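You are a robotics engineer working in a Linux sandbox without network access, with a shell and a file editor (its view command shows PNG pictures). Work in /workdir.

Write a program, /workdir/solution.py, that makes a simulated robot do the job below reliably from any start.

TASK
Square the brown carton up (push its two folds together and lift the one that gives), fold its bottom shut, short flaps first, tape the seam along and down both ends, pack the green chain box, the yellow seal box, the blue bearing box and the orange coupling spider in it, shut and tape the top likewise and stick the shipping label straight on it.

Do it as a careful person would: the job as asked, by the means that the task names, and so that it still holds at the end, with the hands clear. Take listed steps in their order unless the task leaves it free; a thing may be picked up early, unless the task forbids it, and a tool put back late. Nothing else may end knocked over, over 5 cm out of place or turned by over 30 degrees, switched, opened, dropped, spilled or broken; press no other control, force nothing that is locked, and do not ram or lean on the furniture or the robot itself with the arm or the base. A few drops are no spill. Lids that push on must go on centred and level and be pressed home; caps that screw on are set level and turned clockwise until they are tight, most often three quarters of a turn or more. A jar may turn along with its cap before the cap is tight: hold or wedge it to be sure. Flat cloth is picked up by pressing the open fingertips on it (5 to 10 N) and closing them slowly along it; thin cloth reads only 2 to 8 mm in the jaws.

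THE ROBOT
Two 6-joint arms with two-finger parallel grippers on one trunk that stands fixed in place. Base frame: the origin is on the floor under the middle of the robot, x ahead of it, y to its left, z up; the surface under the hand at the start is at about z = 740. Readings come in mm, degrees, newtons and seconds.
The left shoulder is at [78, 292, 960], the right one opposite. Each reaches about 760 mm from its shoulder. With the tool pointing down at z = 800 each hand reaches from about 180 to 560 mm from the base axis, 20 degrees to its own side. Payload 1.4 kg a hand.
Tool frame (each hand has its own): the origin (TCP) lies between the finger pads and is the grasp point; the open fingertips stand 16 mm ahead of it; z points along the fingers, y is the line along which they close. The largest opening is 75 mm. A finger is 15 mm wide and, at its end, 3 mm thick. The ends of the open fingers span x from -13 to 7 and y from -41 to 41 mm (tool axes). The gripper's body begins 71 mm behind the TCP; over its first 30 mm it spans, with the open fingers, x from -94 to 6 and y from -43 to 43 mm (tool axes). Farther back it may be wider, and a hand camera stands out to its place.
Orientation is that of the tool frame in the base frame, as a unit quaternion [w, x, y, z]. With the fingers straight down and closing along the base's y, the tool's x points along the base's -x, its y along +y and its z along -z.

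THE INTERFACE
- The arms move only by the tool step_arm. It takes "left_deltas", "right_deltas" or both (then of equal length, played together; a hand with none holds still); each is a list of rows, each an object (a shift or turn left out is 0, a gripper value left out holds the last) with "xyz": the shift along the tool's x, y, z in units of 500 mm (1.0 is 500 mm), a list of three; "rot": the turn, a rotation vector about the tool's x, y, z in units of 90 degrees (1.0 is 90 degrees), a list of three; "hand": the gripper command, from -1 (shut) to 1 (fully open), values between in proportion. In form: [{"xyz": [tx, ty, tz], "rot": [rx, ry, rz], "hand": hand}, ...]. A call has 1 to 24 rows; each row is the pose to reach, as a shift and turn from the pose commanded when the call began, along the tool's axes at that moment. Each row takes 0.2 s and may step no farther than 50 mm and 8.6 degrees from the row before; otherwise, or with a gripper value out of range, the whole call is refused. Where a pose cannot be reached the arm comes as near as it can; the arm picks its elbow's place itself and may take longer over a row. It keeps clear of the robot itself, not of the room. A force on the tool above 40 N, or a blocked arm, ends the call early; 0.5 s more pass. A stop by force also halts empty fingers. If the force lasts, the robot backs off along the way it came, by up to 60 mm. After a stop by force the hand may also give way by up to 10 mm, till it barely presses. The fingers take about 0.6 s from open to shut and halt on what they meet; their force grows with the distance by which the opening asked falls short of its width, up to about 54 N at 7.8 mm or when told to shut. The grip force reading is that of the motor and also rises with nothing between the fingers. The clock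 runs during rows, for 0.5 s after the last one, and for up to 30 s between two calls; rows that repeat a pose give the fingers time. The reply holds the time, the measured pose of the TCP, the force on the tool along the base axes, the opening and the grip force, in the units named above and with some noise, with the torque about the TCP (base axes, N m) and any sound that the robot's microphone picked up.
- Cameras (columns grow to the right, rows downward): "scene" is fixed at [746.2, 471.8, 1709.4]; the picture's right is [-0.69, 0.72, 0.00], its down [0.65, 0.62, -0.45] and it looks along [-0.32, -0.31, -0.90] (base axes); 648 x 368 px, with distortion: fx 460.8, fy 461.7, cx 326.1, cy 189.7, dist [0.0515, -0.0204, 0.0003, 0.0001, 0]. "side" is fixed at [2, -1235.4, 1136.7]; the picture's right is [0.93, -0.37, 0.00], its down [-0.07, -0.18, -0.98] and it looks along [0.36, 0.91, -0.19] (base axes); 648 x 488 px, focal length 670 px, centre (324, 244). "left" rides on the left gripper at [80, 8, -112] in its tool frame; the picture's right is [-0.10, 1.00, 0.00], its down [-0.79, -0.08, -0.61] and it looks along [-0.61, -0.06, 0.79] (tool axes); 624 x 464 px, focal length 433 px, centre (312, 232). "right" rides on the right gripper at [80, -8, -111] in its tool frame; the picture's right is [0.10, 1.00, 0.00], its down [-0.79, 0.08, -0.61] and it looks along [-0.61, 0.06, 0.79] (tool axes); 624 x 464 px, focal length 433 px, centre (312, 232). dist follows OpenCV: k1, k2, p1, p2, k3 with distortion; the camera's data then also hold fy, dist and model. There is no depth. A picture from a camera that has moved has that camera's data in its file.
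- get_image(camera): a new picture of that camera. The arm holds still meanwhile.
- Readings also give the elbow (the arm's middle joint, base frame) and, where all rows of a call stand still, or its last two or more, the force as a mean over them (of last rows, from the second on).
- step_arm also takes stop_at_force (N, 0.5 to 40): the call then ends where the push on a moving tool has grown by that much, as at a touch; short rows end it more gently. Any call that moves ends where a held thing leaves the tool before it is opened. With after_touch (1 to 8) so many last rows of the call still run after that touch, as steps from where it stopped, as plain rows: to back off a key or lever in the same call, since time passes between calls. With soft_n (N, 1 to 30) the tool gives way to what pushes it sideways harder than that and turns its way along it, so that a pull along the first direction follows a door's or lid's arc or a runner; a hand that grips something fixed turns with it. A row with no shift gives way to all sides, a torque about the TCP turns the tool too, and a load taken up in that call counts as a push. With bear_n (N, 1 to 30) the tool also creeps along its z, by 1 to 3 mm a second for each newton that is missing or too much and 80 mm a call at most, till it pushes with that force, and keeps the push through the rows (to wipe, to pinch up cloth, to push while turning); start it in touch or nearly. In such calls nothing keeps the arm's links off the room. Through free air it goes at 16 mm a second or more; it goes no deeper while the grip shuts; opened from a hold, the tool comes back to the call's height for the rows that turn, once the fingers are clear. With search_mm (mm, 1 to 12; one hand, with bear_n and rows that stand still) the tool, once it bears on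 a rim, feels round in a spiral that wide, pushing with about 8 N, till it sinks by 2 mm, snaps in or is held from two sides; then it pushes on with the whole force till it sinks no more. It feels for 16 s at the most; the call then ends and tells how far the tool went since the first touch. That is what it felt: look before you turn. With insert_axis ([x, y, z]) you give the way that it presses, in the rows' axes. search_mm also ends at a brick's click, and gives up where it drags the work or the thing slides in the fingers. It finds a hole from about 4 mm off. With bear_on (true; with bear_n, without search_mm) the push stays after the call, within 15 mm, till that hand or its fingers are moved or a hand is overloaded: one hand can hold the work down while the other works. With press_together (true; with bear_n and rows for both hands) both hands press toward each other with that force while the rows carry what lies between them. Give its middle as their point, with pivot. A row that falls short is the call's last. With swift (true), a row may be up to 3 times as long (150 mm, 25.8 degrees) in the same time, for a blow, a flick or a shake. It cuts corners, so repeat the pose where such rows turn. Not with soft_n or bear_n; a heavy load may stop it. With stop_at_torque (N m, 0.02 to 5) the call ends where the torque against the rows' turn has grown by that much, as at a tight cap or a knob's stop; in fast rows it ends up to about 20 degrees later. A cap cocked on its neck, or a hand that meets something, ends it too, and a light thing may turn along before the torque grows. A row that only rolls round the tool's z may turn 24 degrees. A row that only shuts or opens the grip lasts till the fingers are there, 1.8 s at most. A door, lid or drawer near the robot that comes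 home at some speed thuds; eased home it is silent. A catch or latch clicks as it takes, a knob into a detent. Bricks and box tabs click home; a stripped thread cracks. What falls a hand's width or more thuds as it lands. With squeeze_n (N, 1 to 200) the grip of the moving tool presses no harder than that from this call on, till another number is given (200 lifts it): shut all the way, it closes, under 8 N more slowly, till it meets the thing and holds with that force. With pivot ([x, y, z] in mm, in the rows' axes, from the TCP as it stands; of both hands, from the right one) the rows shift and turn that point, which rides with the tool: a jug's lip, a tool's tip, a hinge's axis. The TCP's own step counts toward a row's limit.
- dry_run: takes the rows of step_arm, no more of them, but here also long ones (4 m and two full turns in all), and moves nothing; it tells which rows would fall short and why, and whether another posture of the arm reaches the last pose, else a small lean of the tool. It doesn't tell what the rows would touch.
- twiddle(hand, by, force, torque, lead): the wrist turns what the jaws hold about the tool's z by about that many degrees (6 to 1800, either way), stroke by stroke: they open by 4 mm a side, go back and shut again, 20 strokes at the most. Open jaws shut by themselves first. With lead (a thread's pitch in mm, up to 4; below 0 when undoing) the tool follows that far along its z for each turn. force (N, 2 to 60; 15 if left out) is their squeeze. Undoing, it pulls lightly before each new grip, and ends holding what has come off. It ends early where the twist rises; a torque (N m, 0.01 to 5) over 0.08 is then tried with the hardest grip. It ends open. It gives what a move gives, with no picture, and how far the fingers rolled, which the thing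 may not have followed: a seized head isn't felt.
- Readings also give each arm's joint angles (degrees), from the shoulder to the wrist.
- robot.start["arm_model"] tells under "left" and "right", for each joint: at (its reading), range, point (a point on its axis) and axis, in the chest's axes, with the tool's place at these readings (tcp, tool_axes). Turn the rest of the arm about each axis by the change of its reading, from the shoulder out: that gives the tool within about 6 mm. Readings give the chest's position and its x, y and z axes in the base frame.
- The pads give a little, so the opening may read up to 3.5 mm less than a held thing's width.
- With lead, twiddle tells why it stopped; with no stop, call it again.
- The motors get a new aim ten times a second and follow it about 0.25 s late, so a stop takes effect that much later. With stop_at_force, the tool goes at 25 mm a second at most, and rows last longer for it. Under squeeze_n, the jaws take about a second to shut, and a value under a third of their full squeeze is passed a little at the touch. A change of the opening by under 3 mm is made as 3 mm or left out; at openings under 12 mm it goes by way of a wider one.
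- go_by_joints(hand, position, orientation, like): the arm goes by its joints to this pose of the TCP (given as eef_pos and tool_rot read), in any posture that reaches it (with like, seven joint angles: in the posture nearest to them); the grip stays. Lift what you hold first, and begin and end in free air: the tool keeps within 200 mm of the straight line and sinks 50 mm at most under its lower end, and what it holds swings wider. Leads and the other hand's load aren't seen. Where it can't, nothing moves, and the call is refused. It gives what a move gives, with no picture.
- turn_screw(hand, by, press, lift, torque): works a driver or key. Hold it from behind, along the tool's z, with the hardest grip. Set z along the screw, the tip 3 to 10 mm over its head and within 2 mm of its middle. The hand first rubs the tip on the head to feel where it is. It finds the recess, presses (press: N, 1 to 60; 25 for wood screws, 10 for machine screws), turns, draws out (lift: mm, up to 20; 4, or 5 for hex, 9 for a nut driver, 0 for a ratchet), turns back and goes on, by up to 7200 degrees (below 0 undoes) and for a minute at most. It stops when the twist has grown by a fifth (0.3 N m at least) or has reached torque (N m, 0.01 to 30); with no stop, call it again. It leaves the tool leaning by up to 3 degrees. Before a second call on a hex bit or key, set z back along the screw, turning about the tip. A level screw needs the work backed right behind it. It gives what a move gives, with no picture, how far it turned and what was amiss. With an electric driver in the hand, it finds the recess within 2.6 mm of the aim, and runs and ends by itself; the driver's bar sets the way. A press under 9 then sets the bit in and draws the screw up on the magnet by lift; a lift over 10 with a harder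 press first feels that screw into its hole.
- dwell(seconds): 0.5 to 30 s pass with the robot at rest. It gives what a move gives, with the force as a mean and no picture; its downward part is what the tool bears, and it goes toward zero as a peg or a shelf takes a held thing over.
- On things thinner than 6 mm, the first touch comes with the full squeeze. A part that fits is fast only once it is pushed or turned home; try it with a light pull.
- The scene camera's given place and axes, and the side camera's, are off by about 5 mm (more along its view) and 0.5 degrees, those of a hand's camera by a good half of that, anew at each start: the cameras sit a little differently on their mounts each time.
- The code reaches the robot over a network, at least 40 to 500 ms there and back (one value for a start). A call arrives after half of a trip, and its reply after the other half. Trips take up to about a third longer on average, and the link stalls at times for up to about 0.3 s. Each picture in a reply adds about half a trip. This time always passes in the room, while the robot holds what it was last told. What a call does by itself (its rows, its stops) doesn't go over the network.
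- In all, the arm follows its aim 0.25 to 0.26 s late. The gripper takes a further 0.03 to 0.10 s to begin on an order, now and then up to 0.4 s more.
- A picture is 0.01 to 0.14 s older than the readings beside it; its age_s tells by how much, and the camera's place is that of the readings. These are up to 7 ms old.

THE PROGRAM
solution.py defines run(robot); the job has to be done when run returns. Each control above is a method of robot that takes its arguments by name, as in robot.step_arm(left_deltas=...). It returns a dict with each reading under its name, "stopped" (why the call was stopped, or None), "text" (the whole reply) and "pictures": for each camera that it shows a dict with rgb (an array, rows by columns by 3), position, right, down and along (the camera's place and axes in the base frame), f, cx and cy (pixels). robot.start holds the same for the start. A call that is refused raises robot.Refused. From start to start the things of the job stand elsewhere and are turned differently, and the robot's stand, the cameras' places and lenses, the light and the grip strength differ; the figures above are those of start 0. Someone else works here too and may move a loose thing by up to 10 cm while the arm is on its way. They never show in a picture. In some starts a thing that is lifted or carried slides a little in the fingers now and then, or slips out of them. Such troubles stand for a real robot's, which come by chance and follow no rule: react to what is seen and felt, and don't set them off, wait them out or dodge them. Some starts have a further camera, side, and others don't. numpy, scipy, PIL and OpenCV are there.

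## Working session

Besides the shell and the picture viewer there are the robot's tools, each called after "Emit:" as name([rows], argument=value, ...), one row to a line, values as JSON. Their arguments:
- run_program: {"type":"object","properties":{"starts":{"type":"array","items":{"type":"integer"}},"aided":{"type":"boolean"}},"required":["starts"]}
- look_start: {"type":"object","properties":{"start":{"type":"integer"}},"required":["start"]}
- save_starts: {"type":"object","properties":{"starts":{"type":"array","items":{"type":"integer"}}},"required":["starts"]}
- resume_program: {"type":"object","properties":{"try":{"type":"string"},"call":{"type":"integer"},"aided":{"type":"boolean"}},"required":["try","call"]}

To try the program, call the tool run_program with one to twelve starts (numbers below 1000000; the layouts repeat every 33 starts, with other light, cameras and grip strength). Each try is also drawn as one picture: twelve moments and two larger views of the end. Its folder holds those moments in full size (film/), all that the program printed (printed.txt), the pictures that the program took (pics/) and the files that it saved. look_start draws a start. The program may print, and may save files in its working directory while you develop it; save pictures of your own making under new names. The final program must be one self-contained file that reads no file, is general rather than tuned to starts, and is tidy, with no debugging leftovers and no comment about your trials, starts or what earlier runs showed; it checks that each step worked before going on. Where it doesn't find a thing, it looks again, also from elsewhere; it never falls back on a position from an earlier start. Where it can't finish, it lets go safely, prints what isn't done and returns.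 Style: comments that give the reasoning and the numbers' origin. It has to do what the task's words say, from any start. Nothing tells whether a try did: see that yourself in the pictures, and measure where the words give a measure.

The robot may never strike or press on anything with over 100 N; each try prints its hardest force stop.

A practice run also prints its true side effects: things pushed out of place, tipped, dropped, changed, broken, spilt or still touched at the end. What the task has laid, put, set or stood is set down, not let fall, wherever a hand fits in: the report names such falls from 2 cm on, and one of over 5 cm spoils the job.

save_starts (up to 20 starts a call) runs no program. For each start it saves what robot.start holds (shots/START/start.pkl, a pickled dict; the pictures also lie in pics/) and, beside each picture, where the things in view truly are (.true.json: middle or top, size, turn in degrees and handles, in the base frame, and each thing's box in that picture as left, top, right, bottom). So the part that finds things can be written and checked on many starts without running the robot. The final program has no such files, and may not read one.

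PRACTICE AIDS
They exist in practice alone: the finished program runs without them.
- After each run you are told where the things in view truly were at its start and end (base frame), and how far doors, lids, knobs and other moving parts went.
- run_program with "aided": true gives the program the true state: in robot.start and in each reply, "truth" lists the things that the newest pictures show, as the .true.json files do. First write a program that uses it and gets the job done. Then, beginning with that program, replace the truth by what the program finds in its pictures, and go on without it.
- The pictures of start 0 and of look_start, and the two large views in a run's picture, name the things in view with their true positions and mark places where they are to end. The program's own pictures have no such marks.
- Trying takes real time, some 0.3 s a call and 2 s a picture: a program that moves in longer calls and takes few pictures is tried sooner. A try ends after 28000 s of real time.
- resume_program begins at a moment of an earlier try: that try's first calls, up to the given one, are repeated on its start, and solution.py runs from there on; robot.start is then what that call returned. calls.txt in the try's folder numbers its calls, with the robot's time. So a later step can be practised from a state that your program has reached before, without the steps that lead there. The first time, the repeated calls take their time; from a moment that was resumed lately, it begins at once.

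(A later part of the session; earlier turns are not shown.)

```bash
cd /workdir && cat src/c_rig.py
```

```text
# -------------------------------------------------------------------- motion

REST = vec(-10, -30, 75, 80, 90, 0)     # a posture high up and out of the other arm's way


class Aim:
    """Where a hand is to be, its opening, and the forces that it is to exert there as (point, force)."""

    def __init__(self, p, R, opening=None, pushes=()):
        self.p, self.R, self.opening, self.pushes = p, R, opening, list(pushes)


def at_tip(tip, R, opening=None, force=None):
    return Aim(tip - R @ FINGERTIP, R, opening, [] if force is None else [(tip, force)])


def tool(towards, lean=0.0, roll=0.0):
    """Tool axes with the fingers down and the camera on the side `towards`. A lean swings the fingertips to that
    side, and a roll swings them to its left."""
    return turn(Z * towards) @ turn(Y * -lean) @ vec(X, -Y, -Z) @ turn(X * roll)


class Rig:
    """Both arms: their readings, straight moves, and planned moves that keep clear of things."""

    def __init__(self, robot):
        self.robot = robot
        self.left, self.right = self.arms = Arm('left'), Arm('right')
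        # The plate and the mast of the robot's own stand, and the wall to the left of the bench.
        self.fixtures = [Box((0, 0, 800), (135, 400, 100)), Box((-60, 0, 1200), (55, 55, 400)),
                         Box((400, 830, 1000), (900, 100, 900))]
        self.things = []
        self.bench = None
        self.heard = []
        self.random = np.random.default_rng(0)
        self.read(robot.start)
        self.resync(self.arms)

    def other(self, arm):
        return self.right if arm is self.left else self.left

    def read(self, reply):
        self.reply = reply
        for arm in self.arms:
            arm.reading = vec(*reply[arm.name + '_joint angles'])[JOINTS]
            w, x, y, z = reply[arm.name + '_tool_rot']
            arm.read_pose = vec(*reply[arm.name + '_eef_pos']), Rotation.from_quat([x, y, z, w]).as_matrix()
            arm.force = vec(*reply[arm.name + '_force'])
            arm.opening = reply[arm.name + '_grip_width']
        if reply.get('heard'):
            self.heard.append(str(reply['heard']))
        return reply

    def resync(self, arms):
        for arm in arms:
            arm.aim = arm.read_pose

    def command(self, arm, aim):
        """The pose to ask for, so that the soft arm truly gets to the aim and pushes as told."""
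        q, spare = arm.ik(aim.p, aim.R)
        if spare < -12:
            raise Trouble(f'the {arm.name} hand cannot reach {np.round(aim.p)}')
        give = sum((arm.give(q, point, force) for point, force in aim.pushes), np.zeros(6))
        return arm.chain(np.clip(q + give + arm.trim - arm.offset, RANGE[:, 0] + 1, RANGE[:, 1] - 1)) + (aim.opening,)

    def move(self, aims, step=25.0, hold=0, **options):
        """Straight moves through each hand's aims, in step with each other. True if nothing stopped them."""
        aims = {arm: way if isinstance(way, list) else [way] for arm, way in aims.items()}
        return self.play({arm: [self.command(arm, aim) for aim in way] for arm, way in aims.items()},
                         step, hold, **options)

    def play(self, poses, step=25.0, hold=0, **options):
        """Cut commanded poses into rows of `step` mm at most (8 degrees per 40 mm) and send them."""
        rows, last = {arm: [] for arm in poses}, {arm: arm.aim for arm in poses}
        for stage in zip(*poses.values()):
            legs = {arm: (*last[arm], p - last[arm][0], rotvec(last[arm][1].T @ R), opening)
                    for arm, (p, R, opening) in zip(poses, stage)}
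            count = max(1, *(math.ceil(max(norm(leg[2]) / step, norm(leg[3]) / min(8, step / 2)))
                             for leg in legs.values()))
            for arm, (p, R, shift, spin, opening) in legs.items():
                rows[arm] += [(p + shift * k / count, R @ turn(spin * k / count), opening)
                              for k in range(1, count + 1)]
                last[arm] = rows[arm][-1][:2]
        for way in rows.values():
            way += way[-1:] * hold
        for first in range(0, len(next(iter(rows.values()))), 24):
            deltas = {}
            for arm, way in rows.items():
                p0, R0 = arm.aim
                deltas[arm.name + '_deltas'] = [
                    {'xyz': ((p - p0) @ R0 / 500).tolist(), 'rot': (rotvec(R0.T @ R) / 90).tolist(),
                     **({} if opening is None else {'hand': float(np.clip(opening / 37.5 - 1, -1, 1))})}
                    for p, R, opening in way[first:first + 24]]
                arm.aim = way[first:first + 24][-1][:2]
            reply = self.read(self.robot.step_arm(**deltas, **options))
            short = [arm for arm in rows if any(key.startswith(arm.name + ' hand out of reach') for key in reply)]
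            # After a stop the robot takes both hands' measured poses as the commanded ones.
            self.resync(self.arms if reply['stopped'] else short)
            for arm in self.arms:
                if arm.held and arm.opening < arm.held.kind.width - 12:
                    raise Slipped(f'the {self.release(arm).name} slipped out of the fingers')
            if reply['stopped'] or short:
                return False
        return True

    def settle(self, aims, within=1.2, tries=4):
        """Trim out what gravity and the joints' friction leave between free hands and their aims."""
        for _ in range(tries):
            off = [arm for arm, aim in aims.items() if norm(aim.p + aim.R @ FINGERTIP - arm.tip) > within]
            if not off:
                break
            for arm in off:
                arm.trim = np.clip(arm.trim + 0.9 * (arm.ik(aims[arm].p, aims[arm].R)[0] - arm.q), -4, 4)
            self.move({arm: aims[arm] for arm in off}, hold=1)

    def release(self, arm):
        thing, arm.held, arm.load = arm.held, None, np.zeros((0, 4))
        return thing

    def grip(self, arm, opening, **options):
        return self.play({arm: [(*arm.aim, opening)]}, hold=3, **options)

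    def shift(self, shifts, step=25.0, **options):
        """Move hands by so much from where they are commanded."""
        return self.play({arm: [(arm.aim[0] + d, arm.aim[1], None)] for arm, d in shifts.items()}, step, **options)

    def relax(self, *arms):
        """Take the push out of hands that press on something, leaving them where they are."""
        self.play({arm: [(*arm.read_pose, None)] for arm in arms}, step=15)

    def wait(self, seconds):
        self.read(self.robot.dwell(seconds=seconds))

    def boxes(self, ignore=()):
        ignore = [*ignore, self.left.held, self.right.held]
        return self.fixtures + [box for thing in self.things if thing not in ignore for box in thing.boxes()]

    def room(self, ways, ignore=()):
        """Over all the hands' aims: the least joint travel to spare, and the least gap to what is not to be touched."""
        postures = {arm: arm.ik(vec(*(aim.p for aim in way)), vec(*(aim.R for aim in way))) for arm, way in ways.items()}
        spare = min(spare.min() for _, spare in postures.values())
        if spare < -12:
            return spare, spare
        return spare, min(self.clearance(arm, postures[arm][0], max(aim.opening or 0 for aim in way), ignore,
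                                         postures.get(self.other(arm), [REST])[0], low=True).min()
                          for arm, way in ways.items())

    def clearance(self, arm, q, opening=None, ignore=(), partner=None, low=False):
        """Least gap between the arm in postures q and the table, the things, the fixtures and the other arm.
        With `low`, the fingers and their load are meant to be at the table."""
        centres, radii = arm.balls(q, opening)
        gap = (centres[..., 2] - TABLE - radii)[..., HAND_BODY if low else slice(None)].min(-1)
        for box in self.boxes(ignore):
            gap = np.minimum(gap, (box.distance(centres[..., 2:, :]) - radii[2:]).min(-1))
        other = self.other(arm)
        theirs, their_radii = other.balls(other.q if partner is None else partner)
        squared = ((centres ** 2).sum(-1)[..., None] + (theirs ** 2).sum(-1)[..., None, :]
                   - 2 * centres @ np.swapaxes(theirs, -1, -2))
        gap = np.minimum(gap, (np.sqrt(np.maximum(squared, 0)) - radii[:, None] - their_radii).min((-1, -2)))
        own = norm(centres[..., 12:, None, :] - centres[..., None, :4, :]) - radii[12:, None] - radii[:4]
        return np.minimum(gap, own.min((-1, -2)))

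    def route(self, arm, goal, opening, margin=25.0):
        """Corners of a way through joint space; the margin shrinks toward ends that have less."""
        start = arm.q
        ends = self.clearance(arm, np.array([start, goal]), opening)
        t = np.linspace(0, 1, 14)[:, None]

        def free(corners):
            q = corners[:, :-1, None] + t * np.diff(corners, axis=1)[:, :, None]
            q = q.reshape(len(corners), -1, 6)
            p = arm.fk(q)[0]
            need = np.minimum(margin, np.minimum(ends[0] - 3 + 0.15 * norm(p - p[:, :1]),
                                                 ends[1] - 3 + 0.15 * norm(p - p[:, -1:])))
            return (self.clearance(arm, q, opening) >= need).all(1)

        if free(np.array([[start, (start + goal) / 2, goal]]))[0]:
            return [goal]
        for spread, count in ((10, 1), (20, 1), (15, 2), (30, 1), (25, 2), (40, 2), (25, 3), (40, 3)):
            share = np.linspace(0, 1, count + 2)[:, None]
            corners = np.repeat((start + share * (goal - start))[None], 150, 0)
            noise = self.random.normal(0, spread, (150, 1, 6)) + self.random.normal(0, spread / 2, (150, count, 6))
            corners[:, 1:-1] = np.clip(corners[:, 1:-1] + noise, RANGE[:, 0] + 8, RANGE[:, 1] - 8)
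            corners[:, 1:-1, 2] = np.minimum(corners[:, 1:-1, 2], 165)
            corners[:, 1:-1, 2] = np.maximum(corners[:, 1:-1, 2], 30)
            good = corners[free(corners)]
            if len(good):
                return list(good[np.abs(np.diff(good, axis=1)).max(-1).sum(-1).argmin()][1:])
        return None

    def go(self, arm, goal, opening=None, step=42.0):
        """Bring a hand through free air to an aim or a posture."""
        arm.trim = np.zeros(6)
        if isinstance(goal, Aim):
            opening, final = goal.opening, self.command(arm, goal)
            goal = arm.ik(goal.p, goal.R)[0]
        else:
            final = arm.chain(goal - arm.offset) + (opening,)
        for _ in range(3):
            corners = self.route(arm, goal, max(arm.opening, opening or 0))
            if corners is None:
                raise Trouble(f'no free way for the {arm.name} arm')
            poses, q = [], arm.q
            for corner in corners:
                p, R = arm.fk(np.linspace(q, corner, 20))
                length = max(norm(np.diff(p, axis=0)).sum() / step,
                             norm(rotvec(np.swapaxes(R[:-1], 1, 2) @ R[1:])).sum() / 7)
                for posture in np.linspace(q, corner, math.ceil(length * 1.1) + 1)[1:]:
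                    poses.append(arm.chain(posture - arm.offset) + (opening,))
                q = corner
            if self.play({arm: poses[:-1] + [final]}, step=48, hold=1):
                return
        raise Trouble(f'the {arm.name} arm was stopped on its way')
```

```bash
cd /workdir && cat src/d_eyes.py
```

```text
# ------------------------------------------------------------------ pictures

WIDTH, HEIGHT, FOCAL = 624, 464, 433.0
CENTRE = vec(311.5, 231.5)
# What the left hand's own open fingers and body hide in its picture; the right hand's is the mirror image.
OWN_HAND = [[(195, 183), (208, 200), (206, 440), (0, 464), (10, 380), (150, 235)],
            [(424, 163), (416, 175), (440, 372), (624, 372), (624, 330), (520, 245)],
            [(318, 380), (624, 365), (624, 464), (206, 464), (206, 440), (318, 432)]]


def open_view(arm):
    hidden = np.zeros((HEIGHT, WIDTH), np.uint8)
    for corners in OWN_HAND:
        cv2.fillPoly(hidden, [np.int32(corners)], 1)
    return cv2.dilate(hidden, np.ones((25, 25), np.uint8))[:, ::arm.side] == 0


def project(camera, points):
    """Pixels and depths of points for one camera or a stack of cameras."""
    place, axes = camera
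    v = (points - place[..., None, :]) @ axes
    return CENTRE + FOCAL * v[..., :2] / np.maximum(v[..., 2:], 1), v[..., 2]


def lookup(mask, pixels):
    """A mask's values at pixels; False outside the picture."""
    u, v = np.round(np.moveaxis(pixels, -1, 0)).astype(int)
    inside = (u >= 0) & (u < WIDTH) & (v >= 0) & (v < HEIGHT)
    return inside & mask[np.clip(v, 0, HEIGHT - 1), np.clip(u, 0, WIDTH - 1)]


def behind_balls(eye, points, centres, radii):
    """Which points are hidden from the eye (or eyes) by any of the balls."""
    sight = points - eye[..., None, :]
    to_ball = centres - eye[..., None, :]
    along = unit(sight) @ np.swapaxes(to_ball, -1, -2)
    miss = (to_ball ** 2).sum(-1)[..., None, :] - along ** 2
    return ((miss < radii ** 2) & (along > 0) & (along < norm(sight)[..., None])).any(-1)


class Shot:
    """A hand camera's picture with the joint readings at which it was taken."""

    def __init__(self, arm, reading, rgb, hiding):
        self.arm, self.reading, self.rgb, self.hiding = arm, reading, rgb, hiding
        self.clear = open_view(arm)
        self.wobble = np.zeros(6)
        # Logarithms make edges equally strong in light and shade; differences of them give the hue.
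        r, g, b = np.moveaxis(np.log(cv2.GaussianBlur(np.float32(rgb), (0, 0), 0.8) + 10), -1, 0)
        self.tones = np.dstack([(r + 2 * g + b) / 4, 2.5 * (r - g), 2 * (g - b)])

    @property
    def camera(self):
        return self.arm.camera(self.reading + self.arm.offset, self.arm.mount + self.wobble)

    @property
    def hues(self):
        """Tones against the bench top's, which takes the camera's colour cast out."""
        return self.tones - self.arm.bench_tone

    def shows(self, points, camera):
        return lookup(self.clear, project(camera, points)[0]) & ~behind_balls(camera[0], points, *self.hiding)

    def sample(self, image, pixels):
        flat = np.float32(pixels).reshape(len(pixels), -1, 2)
        values = cv2.remap(image, flat, None, cv2.INTER_LINEAR, borderMode=cv2.BORDER_REPLICATE)
        return values.reshape(*pixels.shape[:-1], -1)


def rays(camera, pixels):
    return unit(np.concatenate([(pixels - CENTRE) / FOCAL, np.ones((*pixels.shape[:-1], 1))], -1)) @ camera[1].T


class Blocks:
    """A thing's shape as blocks, each given as (middle, axes, half sizes)."""

    def __init__(self, blocks):
        self.middle, self.axes, self.half = (np.array(part, float) for part in zip(*blocks))

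    def place(self, index, local):
        return self.middle[index] + np.einsum('nij,nj->ni', self.axes[index], local * self.half[index])

    def cast(self, eye, directions):
        """For each ray the block that it meets first (-1: none), the distance and the face's normal."""
        origin = np.einsum('bij,bi->bj', self.axes, eye - self.middle)
        way = np.einsum('bij,ni->nbj', self.axes, directions) + 1e-9
        near = (-np.sign(way) * self.half - origin) / way
        far = (np.sign(way) * self.half - origin) / way
        depth = np.where((near.max(-1) < far.min(-1)) & (near.max(-1) > 0), near.max(-1), np.inf)
        first, n = depth.argmin(1), np.arange(len(directions))
        face = near[n, first].argmax(-1)
        normal = -self.axes[first, :, face] * np.sign(way[n, first, face])[:, None]
        return np.where(np.isfinite(depth[n, first]), first, -1), depth[n, first], normal

    def edges(self, shot, camera, spacing):
        """Points on the edges that the shot should show: block, place in it, and the outward normal in the picture."""
        index, local, along = [], [], []
        for b, half in enumerate(self.half):
            eye = (camera[0] - self.middle[b]) @ self.axes[b]
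            for k, i, j in ((0, 1, 2), (1, 2, 0), (2, 0, 1)):
                count = int(2 * half[k] / spacing)
                for si, sj in ((1, 1), (1, -1), (-1, 1), (-1, -1)):
                    faces = int(si * eye[i] > half[i]) + int(sj * eye[j] > half[j])
                    # A board's narrow side hardly differs from its face, so only its outline counts.
                    if count and (faces == 1 or faces == 2 and half.min() > 5):
                        points = np.zeros((count, 3))
                        points[:, k], points[:, i], points[:, j] = (np.arange(count) * 2 + 1) / count - 1, si, sj
                        index += [b] * count
                        local += list(points)
                        along += [self.axes[b, :, k]] * count
        index, local = np.array(index), np.array(local)
        points = self.place(index, local)
        pixels = project(camera, points)[0]
        normal = unit(project(camera, points + along)[0] - pixels + 1e-9) @ vec([0, 1], [-1, 0])
        normal *= np.sign(((pixels - project(camera, self.middle[index])[0]) * normal).sum(1) + 1e-9)[:, None]
        inner, outer = (self.cast(camera[0], rays(camera, pixels + s * normal)) for s in (-0.7, 2.5))
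        distinct = (outer[0] < 0) | (outer[1] > norm(points - camera[0]) + 12) | ((inner[2] * outer[2]).sum(1) < 0.7)
        unhidden = (inner[1] > norm(points - camera[0]) - 8) & (outer[1] > norm(points - camera[0]) - 8)
        keep = distinct & unhidden & shot.shows(points, camera)
        return index[keep], local[keep], normal[keep]


def find_edges(shot, pixels, normals, reach):
    """The strongest edge within `reach` pixels along each normal: its offset and its strength."""
    steps = np.arange(-reach - 1, reach + 2)
    sideways = normals @ vec([0, 1], [-1, 0])
    grid = (pixels[:, None, None] + steps[:, None, None] * normals[:, None, None]
            + vec(-2, 0, 2)[:, None] * sideways[:, None, None])
    profile = shot.sample(shot.tones, grid).mean(2)
    slope = norm(profile[:, 2:] - profile[:, :-2]) * lookup(shot.clear, grid[:, 1:-1, 1])
    peak = np.zeros_like(slope)
    peak[:, 1:-1] = slope[:, 1:-1] * (slope[:, 1:-1] >= np.maximum(slope[:, 2:], slope[:, :-2]))
    best = (np.sqrt(np.minimum(peak, 0.5)) * np.exp(-0.5 * (steps[1:-1] / reach) ** 2)).argmax(1).clip(1, 2 * reach - 1)
    before, at, after = (slope[np.arange(len(best)), best + k] for k in (-1, 0, 1))
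    fraction = np.clip((after - before) / (2 * np.maximum(2 * at - before - after, 1e-6)), -0.5, 0.5)
    return best - reach + fraction, peak[np.arange(len(best)), best]


def fit(shots, thing, unknowns, reaches=(12, 8, 5, 3, 3), spacing=7.0, keep=True):
    """Adjust the unknowns till the thing's edges lie on those in the shots.

    Each unknown is (array, spread): the array is changed in place, and held to its first value with that
    spread. Returns the share of the expected edge points that were found within 1.5 pixels."""
    slots = [(array, k) for array, spread in unknowns for k in np.flatnonzero(np.broadcast_to(spread, array.shape))]
    spreads = np.concatenate([np.broadcast_to(spread, array.shape).ravel() for array, spread in unknowns])
    spreads = spreads[spreads > 0]
    prior = vec(*(array[k] for array, k in slots))

    def misses(values):
        for (array, k), value in zip(slots, values):
            array[k] = value
        blocks = Blocks(thing.blocks())
        return np.concatenate([(project(shot.camera, blocks.place(index, local))[0] * normal).sum(1) - target
                               for shot, index, local, normal, target in matches])

    values = prior.copy()
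    for reach in reaches:
        blocks, matches, strength = Blocks(thing.blocks()), [], []
        for shot in shots:
            camera = shot.camera
            index, local, normal = blocks.edges(shot, camera, spacing)
            if len(index):
                pixels = project(camera, blocks.place(index, local))[0]
                offset, found = find_edges(shot, pixels, normal, reach)
                matches.append((shot, index, local, normal, (pixels * normal).sum(1) + offset))
                strength.append(found)
        if not matches:
            return 0.0
        # Grain alone gives slopes of about 0.03. Points along one edge err together, so each counts a quarter.
        trust = 0.25 * np.clip((np.concatenate(strength) - 0.03) / 0.1, 0, 1)
        miss = misses(values)
        slopes = np.column_stack([misses(values + step) - miss for step in np.eye(len(values)) * 0.01]) / 0.01
        change = np.zeros(len(values))
        for scale in np.geomspace(reach, max(1, reach / 4), 8):
            weight = trust / (1 + ((miss + slopes @ change) / scale) ** 2) ** 2
            change = -np.linalg.solve(slopes.T @ (slopes * weight[:, None]) + np.diag(spreads ** -2.0),
                                      slopes.T @ (weight * miss) + (values - prior) / spreads ** 2)
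        values = values + change
        miss = misses(values)
    if not keep:
        misses(prior)
    return np.mean((np.abs(miss) < 1.5) & (trust > 0.05))


def search(shots, thing, span, yaws, step=3.0, spacing=9.0):
    """Try shifts of up to `span` mm and these turns on a thing; leave it where its edges meet the most contrast."""
    pose = thing.pose
    steps = np.arange(-span, span + 1, step)
    shifts = np.stack(np.meshgrid(steps, steps, [0]), -1).reshape(-1, 3)
    blurred = [cv2.GaussianBlur(shot.tones, (0, 0), 1.5) for shot in shots]
    first, best = pose.copy(), (-1, pose.copy())
    for yaw in yaws:
        pose[2] = first[2] + yaw
        blocks, total, count = Blocks(thing.blocks()), np.zeros(len(shifts)), 10
        for shot, tones in zip(shots, blurred):
            index, local, normal = blocks.edges(shot, shot.camera, spacing)
            if len(index):
                pixels = project(shot.camera, (blocks.place(index, local) + shifts[:, None]).reshape(-1, 3))[0]
                pixels = pixels.reshape(len(shifts), -1, 2)
                contrast = norm(shot.sample(tones, pixels + 2.5 * normal) - shot.sample(tones, pixels - 2.5 * normal))
                total += (np.sqrt(np.minimum(contrast, 0.8)) * lookup(shot.clear, pixels)).sum(1)
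                count += len(index)
        if total.max() / count > best[0]:
            best = total.max() / count, np.r_[first[:2] + shifts[total.argmax(), :2], pose[2:]]
    pose[:] = best[1]
    return best[0]


def viewpoints(rig, arm, points, distance, lowest=50, side=None, count=30000):
    """Postures from which the hand's camera sees the points, and which of them each one shows."""
    random, middle = rig.random, points.mean(0)
    up = random.uniform(lowest, 90, count)
    round_ = random.uniform(-180, 180, count) if side is None else random.normal(side, 15, count)
    back = np.column_stack([cos(up) * cos(round_), cos(up) * sin(round_), sin(up)])
    right = unit(np.cross(back, random.normal(size=(count, 3))))
    # The free part of the picture is its upper half, so the camera aims 12 degrees under the middle.
    axes = np.stack([right, np.cross(right, back), -back], -1) @ turn(X * -12)
    place, own_axes = arm.camera(arm.q)
    p, R = arm.pose
    tool = axes @ own_axes.T @ R
    eye = middle + back * random.uniform(*distance, (count, 1))
    q, spare = arm.ik(eye - tool @ (R.T @ (place - p)), tool)
    q = q[spare > 8][:500]
    q = q[rig.clearance(arm, q, 75) > 30]
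    cameras = arm.camera(q)
    other = rig.other(arm)
    return q, lookup(open_view(arm), project(cameras, points)[0]) & ~behind_balls(cameras[0], points, *other.balls(other.q))


def snap(rig, arm):
    other = rig.other(arm)
    rgb = rig.robot.get_image(camera=arm.name)['pictures'][arm.name]['rgb']
    return Shot(arm, arm.reading, rgb, other.balls(other.q))


def look(rig, arm, points, distance=(300, 480), lowest=50, side=None):
    """A picture of the points from a posture that shows most of them and is not far away."""
    for widen in (0, 60, 150):
        q, seen = viewpoints(rig, arm, points, (distance[0], distance[1] + widen), lowest - widen / 6, side)
        for best in np.argsort(np.abs(q - arm.q).max(1) / 600 - seen.mean(1))[:3]:
            if rig.route(arm, q[best], 75) is not None:
                rig.go(arm, q[best], 75)
                return snap(rig, arm)
    raise Trouble(f'the {arm.name} camera finds no view')


def patch(middle, half, yaw=0.0, count=5):
    """A level grid of points."""
    steps = np.linspace(-1, 1, count)
    return vec(*(middle + a * half[0] * heading(yaw) + b * half[1] * heading(yaw + 90) for a in steps for b in steps))


class Plan:
    """A level grid on which pictures are laid together, as if seen from straight above."""

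    def __init__(self, low, high, cell):
        self.low, self.cell = vec(*low), cell
        self.xy = np.stack(np.meshgrid(*(np.arange(a, b, cell) for a, b in zip(low, high)), indexing='ij'), -1)

    def lay(self, shots, z, colour):
        """For each shot and cell: 1 where that colour is seen at height z, 0 where another is, NaN if unseen."""
        points = np.dstack([self.xy, np.full(self.xy.shape[:2], z)])
        layers = []
        for shot in shots:
            camera = shot.camera
            pixels = project(camera, points.reshape(-1, 3))[0].reshape(self.xy.shape)
            seen = lookup(shot.clear, pixels)
            seen[seen] = ~behind_balls(camera[0], points[seen], *shot.hiding)
            layers.append(np.where(seen, colour(*np.moveaxis(shot.sample(shot.hues, pixels), -1, 0)), np.nan))
        return np.array(layers)

    def share(self, shots, z, colour):
        layers = self.lay(shots, z, colour)
        return np.nansum(layers, 0) / np.maximum(np.isfinite(layers).sum(0), 1)

    def match(self, parts, yaws, size, allowed=True):
        """The place and turn at which outlines fit best. Each part is (share map, test of points in the thing's
        axes); the score is the share inside the outline less that in a band round it, at best 1."""
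        steps = np.arange(-int(size / self.cell), int(size / self.cell) + 1) * self.cell
        grid = np.stack(np.meshgrid(steps, steps, indexing='ij'), -1)
        best = (-1, None)
        for yaw in yaws:
            score = 0
            for share, outline in parts:
                inside = np.uint8(outline(*np.moveaxis(grid @ turn(Z * yaw)[:2, :2], -1, 0)))
                band = cv2.dilate(inside, np.ones((9, 9), np.uint8)) - inside
                kernel = np.float32(inside / inside.sum() - band / band.sum())
                score = score + cv2.filter2D(np.float32(share), -1, kernel, borderType=cv2.BORDER_CONSTANT) / len(parts)
            score = score * allowed
            if score.max() > best[0]:
                best = (score.max(), np.append(self.xy[np.unravel_index(score.argmax(), score.shape)], yaw))
        return best
```

```bash
cd /workdir && cat src/e_things.py src/f_survey.py
```

```text
# -------------------------------------------------------------------- things

# The carton as measured in pictures: inside sizes, board, hinge heights above its middle, flaps.
LONG, SHORT, BOARD = 210.0, 150.0, 3.4
HINGE = {LONG: 50.5, SHORT: 46.5}
FLAP, SLOT = 74.5, 3.5


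def carton_blocks(middle, axes, opened, flaps):
    """Walls and flaps of a carton. Its x runs along the long walls and its z through the tube; `opened` is the
    angle between its walls, and `flaps` holds the angles of the four flaps at +z, then of those at -z."""
    corners = [s * LONG / 2 * X + t * SHORT / 2 * heading(opened) for s, t in ((-1, -1), (1, -1), (1, 1), (-1, 1))]
    walls, leaves = [], [[], []]
    for k, length in enumerate((LONG, SHORT, LONG, SHORT)):
        a, b = corners[k], corners[(k + 1) % 4]
        along = (b - a) / length
        out = vec(along[1], -along[0], 0)
        centre = (a + b) / 2 + out * BOARD / 2
        walls.append((centre, vec(along, out, Z).T, (length / 2, BOARD / 2, HINGE[length])))
        for end, up in enumerate((Z, -Z)):
            angle = flaps[4 * end + k]
            way, face = cos(angle) * up - sin(angle) * out, cos(angle) * out + sin(angle) * up
            leaves[end].append((centre + up * HINGE[length] + way * FLAP / 2, vec(along, face, way).T,
                                (length / 2 - SLOT, BOARD / 2, FLAP / 2)))
    return [(middle + axes @ c, axes @ R, half) for c, R, half in walls + leaves[0] + leaves[1]]


class Carton:
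    """The carton at pose (x, y, yaw). `attitude` holds its axes at yaw 0; its z points to its bottom flaps.
    It starts flat, with its walls 2 degrees apart, as the folds do not shut quite."""

    name = 'carton'

    def __init__(self, pose, attitude=vec(X, Z, -Y).T, opened=2.0, flaps=(0,) * 8):
        self.pose, self.attitude, self.opened, self.flaps = vec(*pose), attitude, vec(opened), vec(*flaps)

    def moved(self, pose):
        return Carton(pose, self.attitude, self.opened[0], self.flaps)

    @property
    def axes(self):
        return turn(Z * self.pose[2]) @ self.attitude

    def blocks(self):
        blocks = carton_blocks(vec(*self.pose[:2], 0), self.axes, self.opened[0], self.flaps)
        rise = TABLE - min(middle[2] - np.abs(axes[2]) @ half for middle, axes, half in blocks)
        return [(middle + Z * rise, axes, half) for middle, axes, half in blocks]

    @property
    def middle(self):
        return np.mean([wall[0] for wall in self.blocks()[:4]], 0)

    def corners(self):
        signs = vec(*((a, b, c) for a in (-1, 1) for b in (-1, 1) for c in (-1, 1)))
        return np.concatenate([middle + signs * half @ axes.T for middle, axes, half in self.blocks()])

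    def boxes(self):
        local = self.corners() @ self.axes
        return [Box(self.axes @ (local.max(0) + local.min(0)) / 2, np.ptp(local, axis=0) / 2, self.axes)]

    def points(self):
        return self.corners()[::3]

    def wall(self, towards):
        """The wall that faces most nearly that way: its number, its middle and its outward normal."""
        walls = self.blocks()[:4]
        k = int(np.argmax([axes[:, 1] @ towards for _, axes, _ in walls]))
        return k, walls[k][0], walls[k][1][:, 1]

    def flap(self, towards):
        """That wall's upper flap on the standing carton: its number, its hinge's middle and the way inward."""
        k, middle, out = self.wall(towards)
        return k + 4 * (self.axes[2, 2] < 0), middle + Z * HINGE[(LONG, SHORT)[k % 2]], -out

    def lengthwise(self, near):
        """The heading of its length, of the two the one nearer to `near`."""
        return near + wrap(bearing(self.axes[:, 0]) - near, 180)


def rectangle(length, width, x=0.0, y=0.0):
    return lambda u, v: (np.abs(u - x) < length / 2) & (np.abs(v - y) < width / 2)


# Colours as tests on (lightness, redness, yellowness) against the bench top; limits from pictures in many lights.
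COLOURS = {
    'brown': lambda light, red, yellow: (np.abs(red) < 0.3) & (yellow > -0.3) & (yellow < 0.45),
    'card': lambda light, red, yellow: (np.abs(red + 0.05) < 0.25) & (yellow > 0.09) & (yellow < 0.45),
    'green': lambda light, red, yellow: (red < -0.9) & (yellow > -0.4),
    'yellow': lambda light, red, yellow: (yellow > 0.5) & (red < 0.1),
    'blue': lambda light, red, yellow: (red < -0.8) & (yellow < -0.75),
    'orange': lambda light, red, yellow: (red > 0.35) & (yellow > 0.2),
    'red': lambda light, red, yellow: (red > 0.6) & (yellow < 0.15),
    'white': lambda light, red, yellow: (light > 0.1) & (red < -0.25) & (red > -0.9) & (yellow < -0.1),
    'dark': lambda light, red, yellow: (light < -0.1) & (red < -0.35) & (red > -1.1) & (yellow < -0.25),
}

# The goods: colour, length, width, height.
GOODS = {'green chain box': ('green', 100, 50, 24), 'yellow seal box': ('yellow', 88, 48, 30),
         'blue bearing box': ('blue', 55, 55, 20), 'orange coupling spider': ('orange', 54, 52, 18)}
LABEL_LENGTH, LABEL_WIDTH, LABEL_HEIGHT = 114.0, 76.0, 75.0
# The tape gun's x runs along its handle toward the roller, from the roll's middle; it lies on its steel plate.
HANDLE_Y, HANDLE_HEIGHT = -26.0, 28.0
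ROLLER, ROLLER_RADIUS = vec(108, -60, 0), 12.0


def disc(radius):
    return lambda u, v: np.hypot(u, v) < radius


class Kind:
    """What a loose thing looks like.

    parts: its blocks as (x, y, turn, length, width, foot, top); marks: its coloured patches as (colour, height,
    outline); period: the turn after which it looks the same; bulk: boxes round it as (x, y, length, width, top);
    width and squeeze: how thick it is where it is gripped, and how hard."""

    def __init__(self, parts, marks, period, bulk, width=0, squeeze=0):
        self.parts, self.marks, self.period, self.bulk = parts, marks, period, bulk
        self.width, self.squeeze = width, squeeze


def good_kind(colour, length, width, height):
    bulk = [(0, 0, length, width, height)]
    if colour == 'orange':
        legs = [(0, 0, angle, length, 10.2, 0, height) for angle in (0, 60, 120)]
        return Kind(legs, [(colour, height - 4, disc(24))], 60, bulk, 48, 10)
    return Kind([(0, 0, 0, length, width, 0, height)], [(colour, height - 4, rectangle(length, width))],
                90 if length == width else 180, bulk, width, 12)


KINDS = {name: good_kind(*good) for name, good in GOODS.items()}
KINDS['tape gun'] = Kind(
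    [(-122, HANDLE_Y, 0, 125, 18, 12, 44)] + [(0, 0, angle, 108, 19, 5, 52) for angle in range(0, 180, 20)],
    [('red', 38, rectangle(125, 24, -122, HANDLE_Y)), ('red', 52, disc(37))], 360,
    [(-122, HANDLE_Y, 126, 22, 45), (-8, 0, 128, 110, 58), (75, -45, 94, 60, 54)], 23, 200)
# The feeder's origin is its label's middle, and its x runs from the label's free end to the stuck one.
KINDS['label feeder'] = Kind(
    [(27, 0, 0, 108, 116, 0, 74), (-31, 0, 0, 8, 98, 71, 74), (0, 0, 0, LABEL_LENGTH, LABEL_WIDTH, 74.8, 75.2)],
    [('white', 75, rectangle(LABEL_LENGTH, LABEL_WIDTH)),
     ('dark', 74, lambda u, v: rectangle(108, 116, 27)(u, v) & ~rectangle(LABEL_LENGTH, LABEL_WIDTH)(u, v))], 360,
    [(12, 0, 138, 116, 76)])


class Thing:
    """A loose thing on the bench, at pose (x, y, yaw)."""

    def __init__(self, name):
        self.name, self.pose = name, vec(0, 0, 0)

    @property
    def kind(self):
        return KINDS[self.name]

    @property
    def axes(self):
        return turn(Z * self.pose[2])

    def point(self, x=0.0, y=0.0, z=0.0):
        return vec(*self.pose[:2], TABLE) + self.axes @ vec(x, y, z)

    def blocks(self):
        return [(self.point(x, y, (foot + top) / 2), turn(Z * (self.pose[2] + angle)),
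                 (length / 2, width / 2, (top - foot) / 2)) for x, y, angle, length, width, foot, top in self.kind.parts]

    def boxes(self):
        return [Box(self.point(x, y, top / 2), (length / 2, width / 2, top / 2), self.axes)
                for x, y, length, width, top in self.kind.bulk]

    def points(self):
        """Points spread over its top, for a camera to aim at."""
        return np.concatenate([patch(box.middle + Z * box.half[2], box.half, self.pose[2], 3) for box in self.boxes()])

    def spot(self, shots, plan, allowed):
        """Take the pose at which its colours fit best; returns the score."""
        swing = self.kind.period / 2
        marks = [(plan.share(shots, TABLE + height, COLOURS[colour]), outline)
                 for colour, height, outline in self.kind.marks]
        size = max(norm(vec(abs(x) + length / 2, abs(y) + width / 2)) for x, y, length, width, _ in self.kind.bulk)
        score, pose = plan.match(marks, self.pose[2] + np.arange(-swing, swing, 6), size + 5 * plan.cell, allowed)
        self.pose[:] = pose
        return score

    def pin(self, shots):
        """Refine the pose on the edges in the shots; returns the share of edges found."""
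        swing = 30 if self.kind.period < 180 else 12
        search(shots, self, 15, np.arange(-swing, swing + 1, 3), 2.5, 6.0)
        return fit(shots, self, [(self.pose, vec(5, 5, 4))], (8, 5, 3, 3), 4.0)
# -------------------------------------------------------------------- survey

BENCH = Plan((130, -720), (900, 720), 5.0)
WOBBLE = vec(1, 1, 1, 0.2, 0.2, 0.2)    # what a calibrated camera still errs from picture to picture
# The two fingertips' outlines in the left hand's picture, in pixels from the middle of each tip.
TIP_OUTLINES = vec([(-42.7, 53), (-4.5, 0.2), (4.7, 1), (12.5, 26), (13.3, 69)],
                   [(-1.5, 70), (-6.3, 27.8), (-4.2, 1.3), (4.5, -0.2), (46, 47.8)])


def overview(rig, arm):
    """Four pictures that cover an arm's half of the bench."""
    rig.go(rig.other(arm), REST, 75)
    shots = [look(rig, arm, patch(vec(x, y * arm.side, TABLE), (160, 190)), (400, 520), 45)
             for x, y in ((330, 450), (620, 450), (620, 120), (330, 120))]
    # The bench top is the commonest brown; the carton is yellower, hence a lower percentile there.
    tones = np.concatenate([shot.tones[shot.clear] for shot in shots])
    brown = tones[(np.abs(tones[:, 1:] - 0.62) < 0.32).all(1)]
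    arm.bench_tone = vec(*(np.percentile(brown[:, k], share) for k, share in enumerate((50, 50, 40))))
    return shots


def measure_mount(arm, shots):
    """Where the camera sits on its hand, from where the open fingertips appear."""
    p, R = arm.pose
    tips = p + vec((6, -39 * arm.side, 16), (6, 39 * arm.side, 16)) @ R.T

    def pixels(shift):
        return project(arm.camera(arm.q, np.r_[shift, 0, 0, 0]), tips)[0]

    found = []
    for expected, corners in zip(pixels([0, 0, 0]), TIP_OUTLINES * (arm.side, 1)):
        points = np.concatenate([np.linspace(a, b, 8)[1:-1] for a, b in zip(corners, corners[1:])])
        normals = np.repeat(unit(np.diff(corners, axis=0)) @ vec([0, 1], [-1, 0]), 6, 0)
        places = expected + np.stack(np.meshgrid(*[np.arange(-28, 28.1, 0.5)] * 2), -1).reshape(-1, 1, 2)
        contrast = sum(np.minimum(norm(shot.sample(shot.tones, places + points + normals)
                                       - shot.sample(shot.tones, places + points - normals)), 1).mean(1)
                       for shot in shots)
        found.append(places[contrast.argmax(), 0])
    arm.mount[:3] = least_squares(lambda shift: (pixels(shift) - found).ravel(), np.zeros(3)).x


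def spot_flat_carton(shots):
    """Rough place and turn of the flat carton, up to a half turn."""
    card = BENCH.share(shots, TABLE + 8, COLOURS['card'])
    return Carton(BENCH.match([(card, rectangle(LONG + SHORT, 250))], range(-135, 45, 3), 260)[1])


def calibrate(rig, carton):
    """Find both arms' errors from pictures of the flat carton, taken in postures as unlike as can be.
    Moves `carton` to its place and returns the pictures; None if they do not agree."""
    shots = []
    for arm in rig.arms[::-1]:
        rig.go(rig.other(arm), REST, 75)
        q, seen = viewpoints(rig, arm, patch(carton.middle, (180, 125), carton.pose[2]), (280, 460), 35, count=80000)
        q = q[seen.mean(1) >= min(0.6, np.percentile(seen.mean(1), 70))]
        chosen = [q[0]]
        while len(chosen) < 8:
            chosen.append(q[norm((q[:, None] - chosen) * (1, 1, 1, 1, 1, 0.6)).min(1).argmax()])
        for posture in sorted(chosen, key=lambda posture: posture[5]):
            if rig.route(arm, posture, 75) is not None:
                rig.go(arm, posture, 75)
                shots.append(snap(rig, arm))
        measure_mount(arm, [shot for shot in shots if shot.arm is arm])
    return shots if solve_errors(rig, shots, carton) else None


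def solve_errors(rig, shots, carton):
    # Spreads: the joints, the mount and the base err about this much from start to start.
    errors = [unknown for arm in rig.arms for unknown in
              ((arm.offset, vec(0.7, 0.7, 0.7, 2.5, 2.5, 2.5)), (arm.mount, vec(0.5, 0.5, 0.5, 0.3, 0.3, 0.3)),
               (arm.seat, vec(6, 4, 4, 0.4, 0.7, 0)))]
    fit(shots, carton, errors + [(carton.pose, vec(15, 15, 3))], (45, 35, 25, 16, 10, 6, 4))
    # The slots between the flaps lie off the middle and tell the carton from its half-turned twin.
    shares = [[fit([shot], carton.moved(carton.pose + (0, 0, half)), [(shot.wobble, WOBBLE)], (4, 3), keep=False)
               for shot in shots] for half in (0, 180)]
    carton.pose[2] += 180 * np.mean(shares, 1).argmax()
    return np.percentile(np.max(shares, 0), 15) > 0.55


def bench_edges(shots):
    """The bench top's front, right and left edges: the sharpest steps between brown and not brown."""
    brown = BENCH.share(shots, TABLE, COLOURS['brown'])
    xs, ys = BENCH.xy[:, 0, 0], BENCH.xy[0, :, 1]

    def rise(profile):
        return np.convolve(np.pad(profile, (5, 4), 'edge'), np.repeat([1, -1], 5), 'valid')

    front = xs[np.argmax(rise(brown[:, np.abs(ys) < 450].mean(1)) * (xs < 450))]
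    across = rise(brown[(xs > front + 40) & (xs < front + 400)].mean(0))
    return front, ys[np.argmax(across * (ys < -380))], ys[np.argmin(across * (ys > 380))]


def card_boxes(shots):
    """The instruction card, an A3 sheet that leans back by 26 degrees on a stand, from the white strip at its foot."""
    foot = BENCH.share(shots, TABLE + 2, COLOURS['white']) - BENCH.share(shots, TABLE + 2, COLOURS['brown'])
    _, (x, y, yaw) = BENCH.match([(foot, rectangle(30, 420, 15))], range(-18, 19, 2), 240, BENCH.xy[..., 0] > 500)
    axes, leaning = turn(Z * yaw), turn(Z * yaw) @ turn(Y * 26)
    return [Box(vec(x, y, TABLE) + leaning @ vec(15, 0, 150), (20, 215, 152), leaning),
            Box(vec(x, y, TABLE) + axes @ vec(115, 0, 60), (85, 215, 60), axes)]


class Bench:
    """The bench top's edges, and the spot at which the carton is worked on."""

    def __init__(self, front, right, left):
        self.front, self.right, self.left = front, right, left
        # Nearer than 430 the leaning tape gun would meet the robot; the standing carton needs 120 of bench.
        self.spot = vec(max(430, front + 120), 20, TABLE)

    def bears(self, points, margin):
        x, y = points[..., 0], points[..., 1]
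        return (x > self.front + margin) & (x < self.front + 560) & (y > self.right + margin) & (y < self.left - margin)


def vacant(rig, plan, thing, known):
    """The cells of a plan where a thing may be: on the bench, and not in the card or in what is known to be else."""
    points = np.dstack([plan.xy, np.full(plan.xy.shape[:2], TABLE + 5)])
    boxes = rig.fixtures + [box for other in known if other is not thing for box in other.boxes()]
    return rig.bench.bears(points, 0) & np.all([box.distance(points) > 12 for box in boxes], 0)


def survey(rig):
    """Calibrate the arms and find everything. Till then, the hands keep high and away from the card's place."""
    stand = rig.fixtures
    rig.fixtures = stand + [Box((500, 0, 770), (400, 700, 60)), Box((850, 50, 900), (240, 320, 170))]
    for _ in range(3):
        for arm in rig.arms:
            arm.offset, arm.seat, arm.mount = np.zeros((3, 6))
        shots = overview(rig, rig.left) + overview(rig, rig.right)
        carton = spot_flat_carton(shots)
        more = calibrate(rig, carton)
        if more:
            break
    else:
        raise Trouble('the flat carton was not found')
    rig.bench = Bench(*bench_edges(shots + more))
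    rig.fixtures = stand + card_boxes(shots + more)
    # The tape roll is as orange as the spider, so the gun comes first.
    for thing in map(Thing, ('tape gun', 'label feeder', *GOODS)):
        thing.spot(shots + more, BENCH, vacant(rig, BENCH, thing, rig.things))
        rig.things.append(thing)
    rig.things.append(carton)


def sight(rig, thing, shot):
    """Find a thing in one picture, within 150 mm of where it was; it keeps its old pose if that fails."""
    before = thing.pose.copy()
    plan = Plan(before[:2] - 300, before[:2] + 300, 3.0)
    near = norm(plan.xy - before[:2]) < 150
    # Only the gun and the card can be taken for something else.
    known = [other for other in rig.things if other.name == 'tape gun']
    if thing.spot([shot], plan, near & vacant(rig, plan, thing, known)) > 0.2 and thing.pin([shot]) > 0.45:
        return True
    thing.pose[:] = before
    return False


def find(rig, arm, thing):
    """Look for a thing where it was, from farther each time, and then all over the bench."""
    for distance in ((240, 340), (300, 400), (400, 520), None, (260, 400), (400, 520)):
        if distance is None:
            thing.spot(overview(rig, rig.other(arm)) + overview(rig, arm), BENCH, vacant(rig, BENCH, thing, rig.things[:1]))
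        elif sight(rig, thing, look(rig, arm, thing.points(), distance, 60)):
            return
    raise Trouble(f'the {thing.name} was not found')
```

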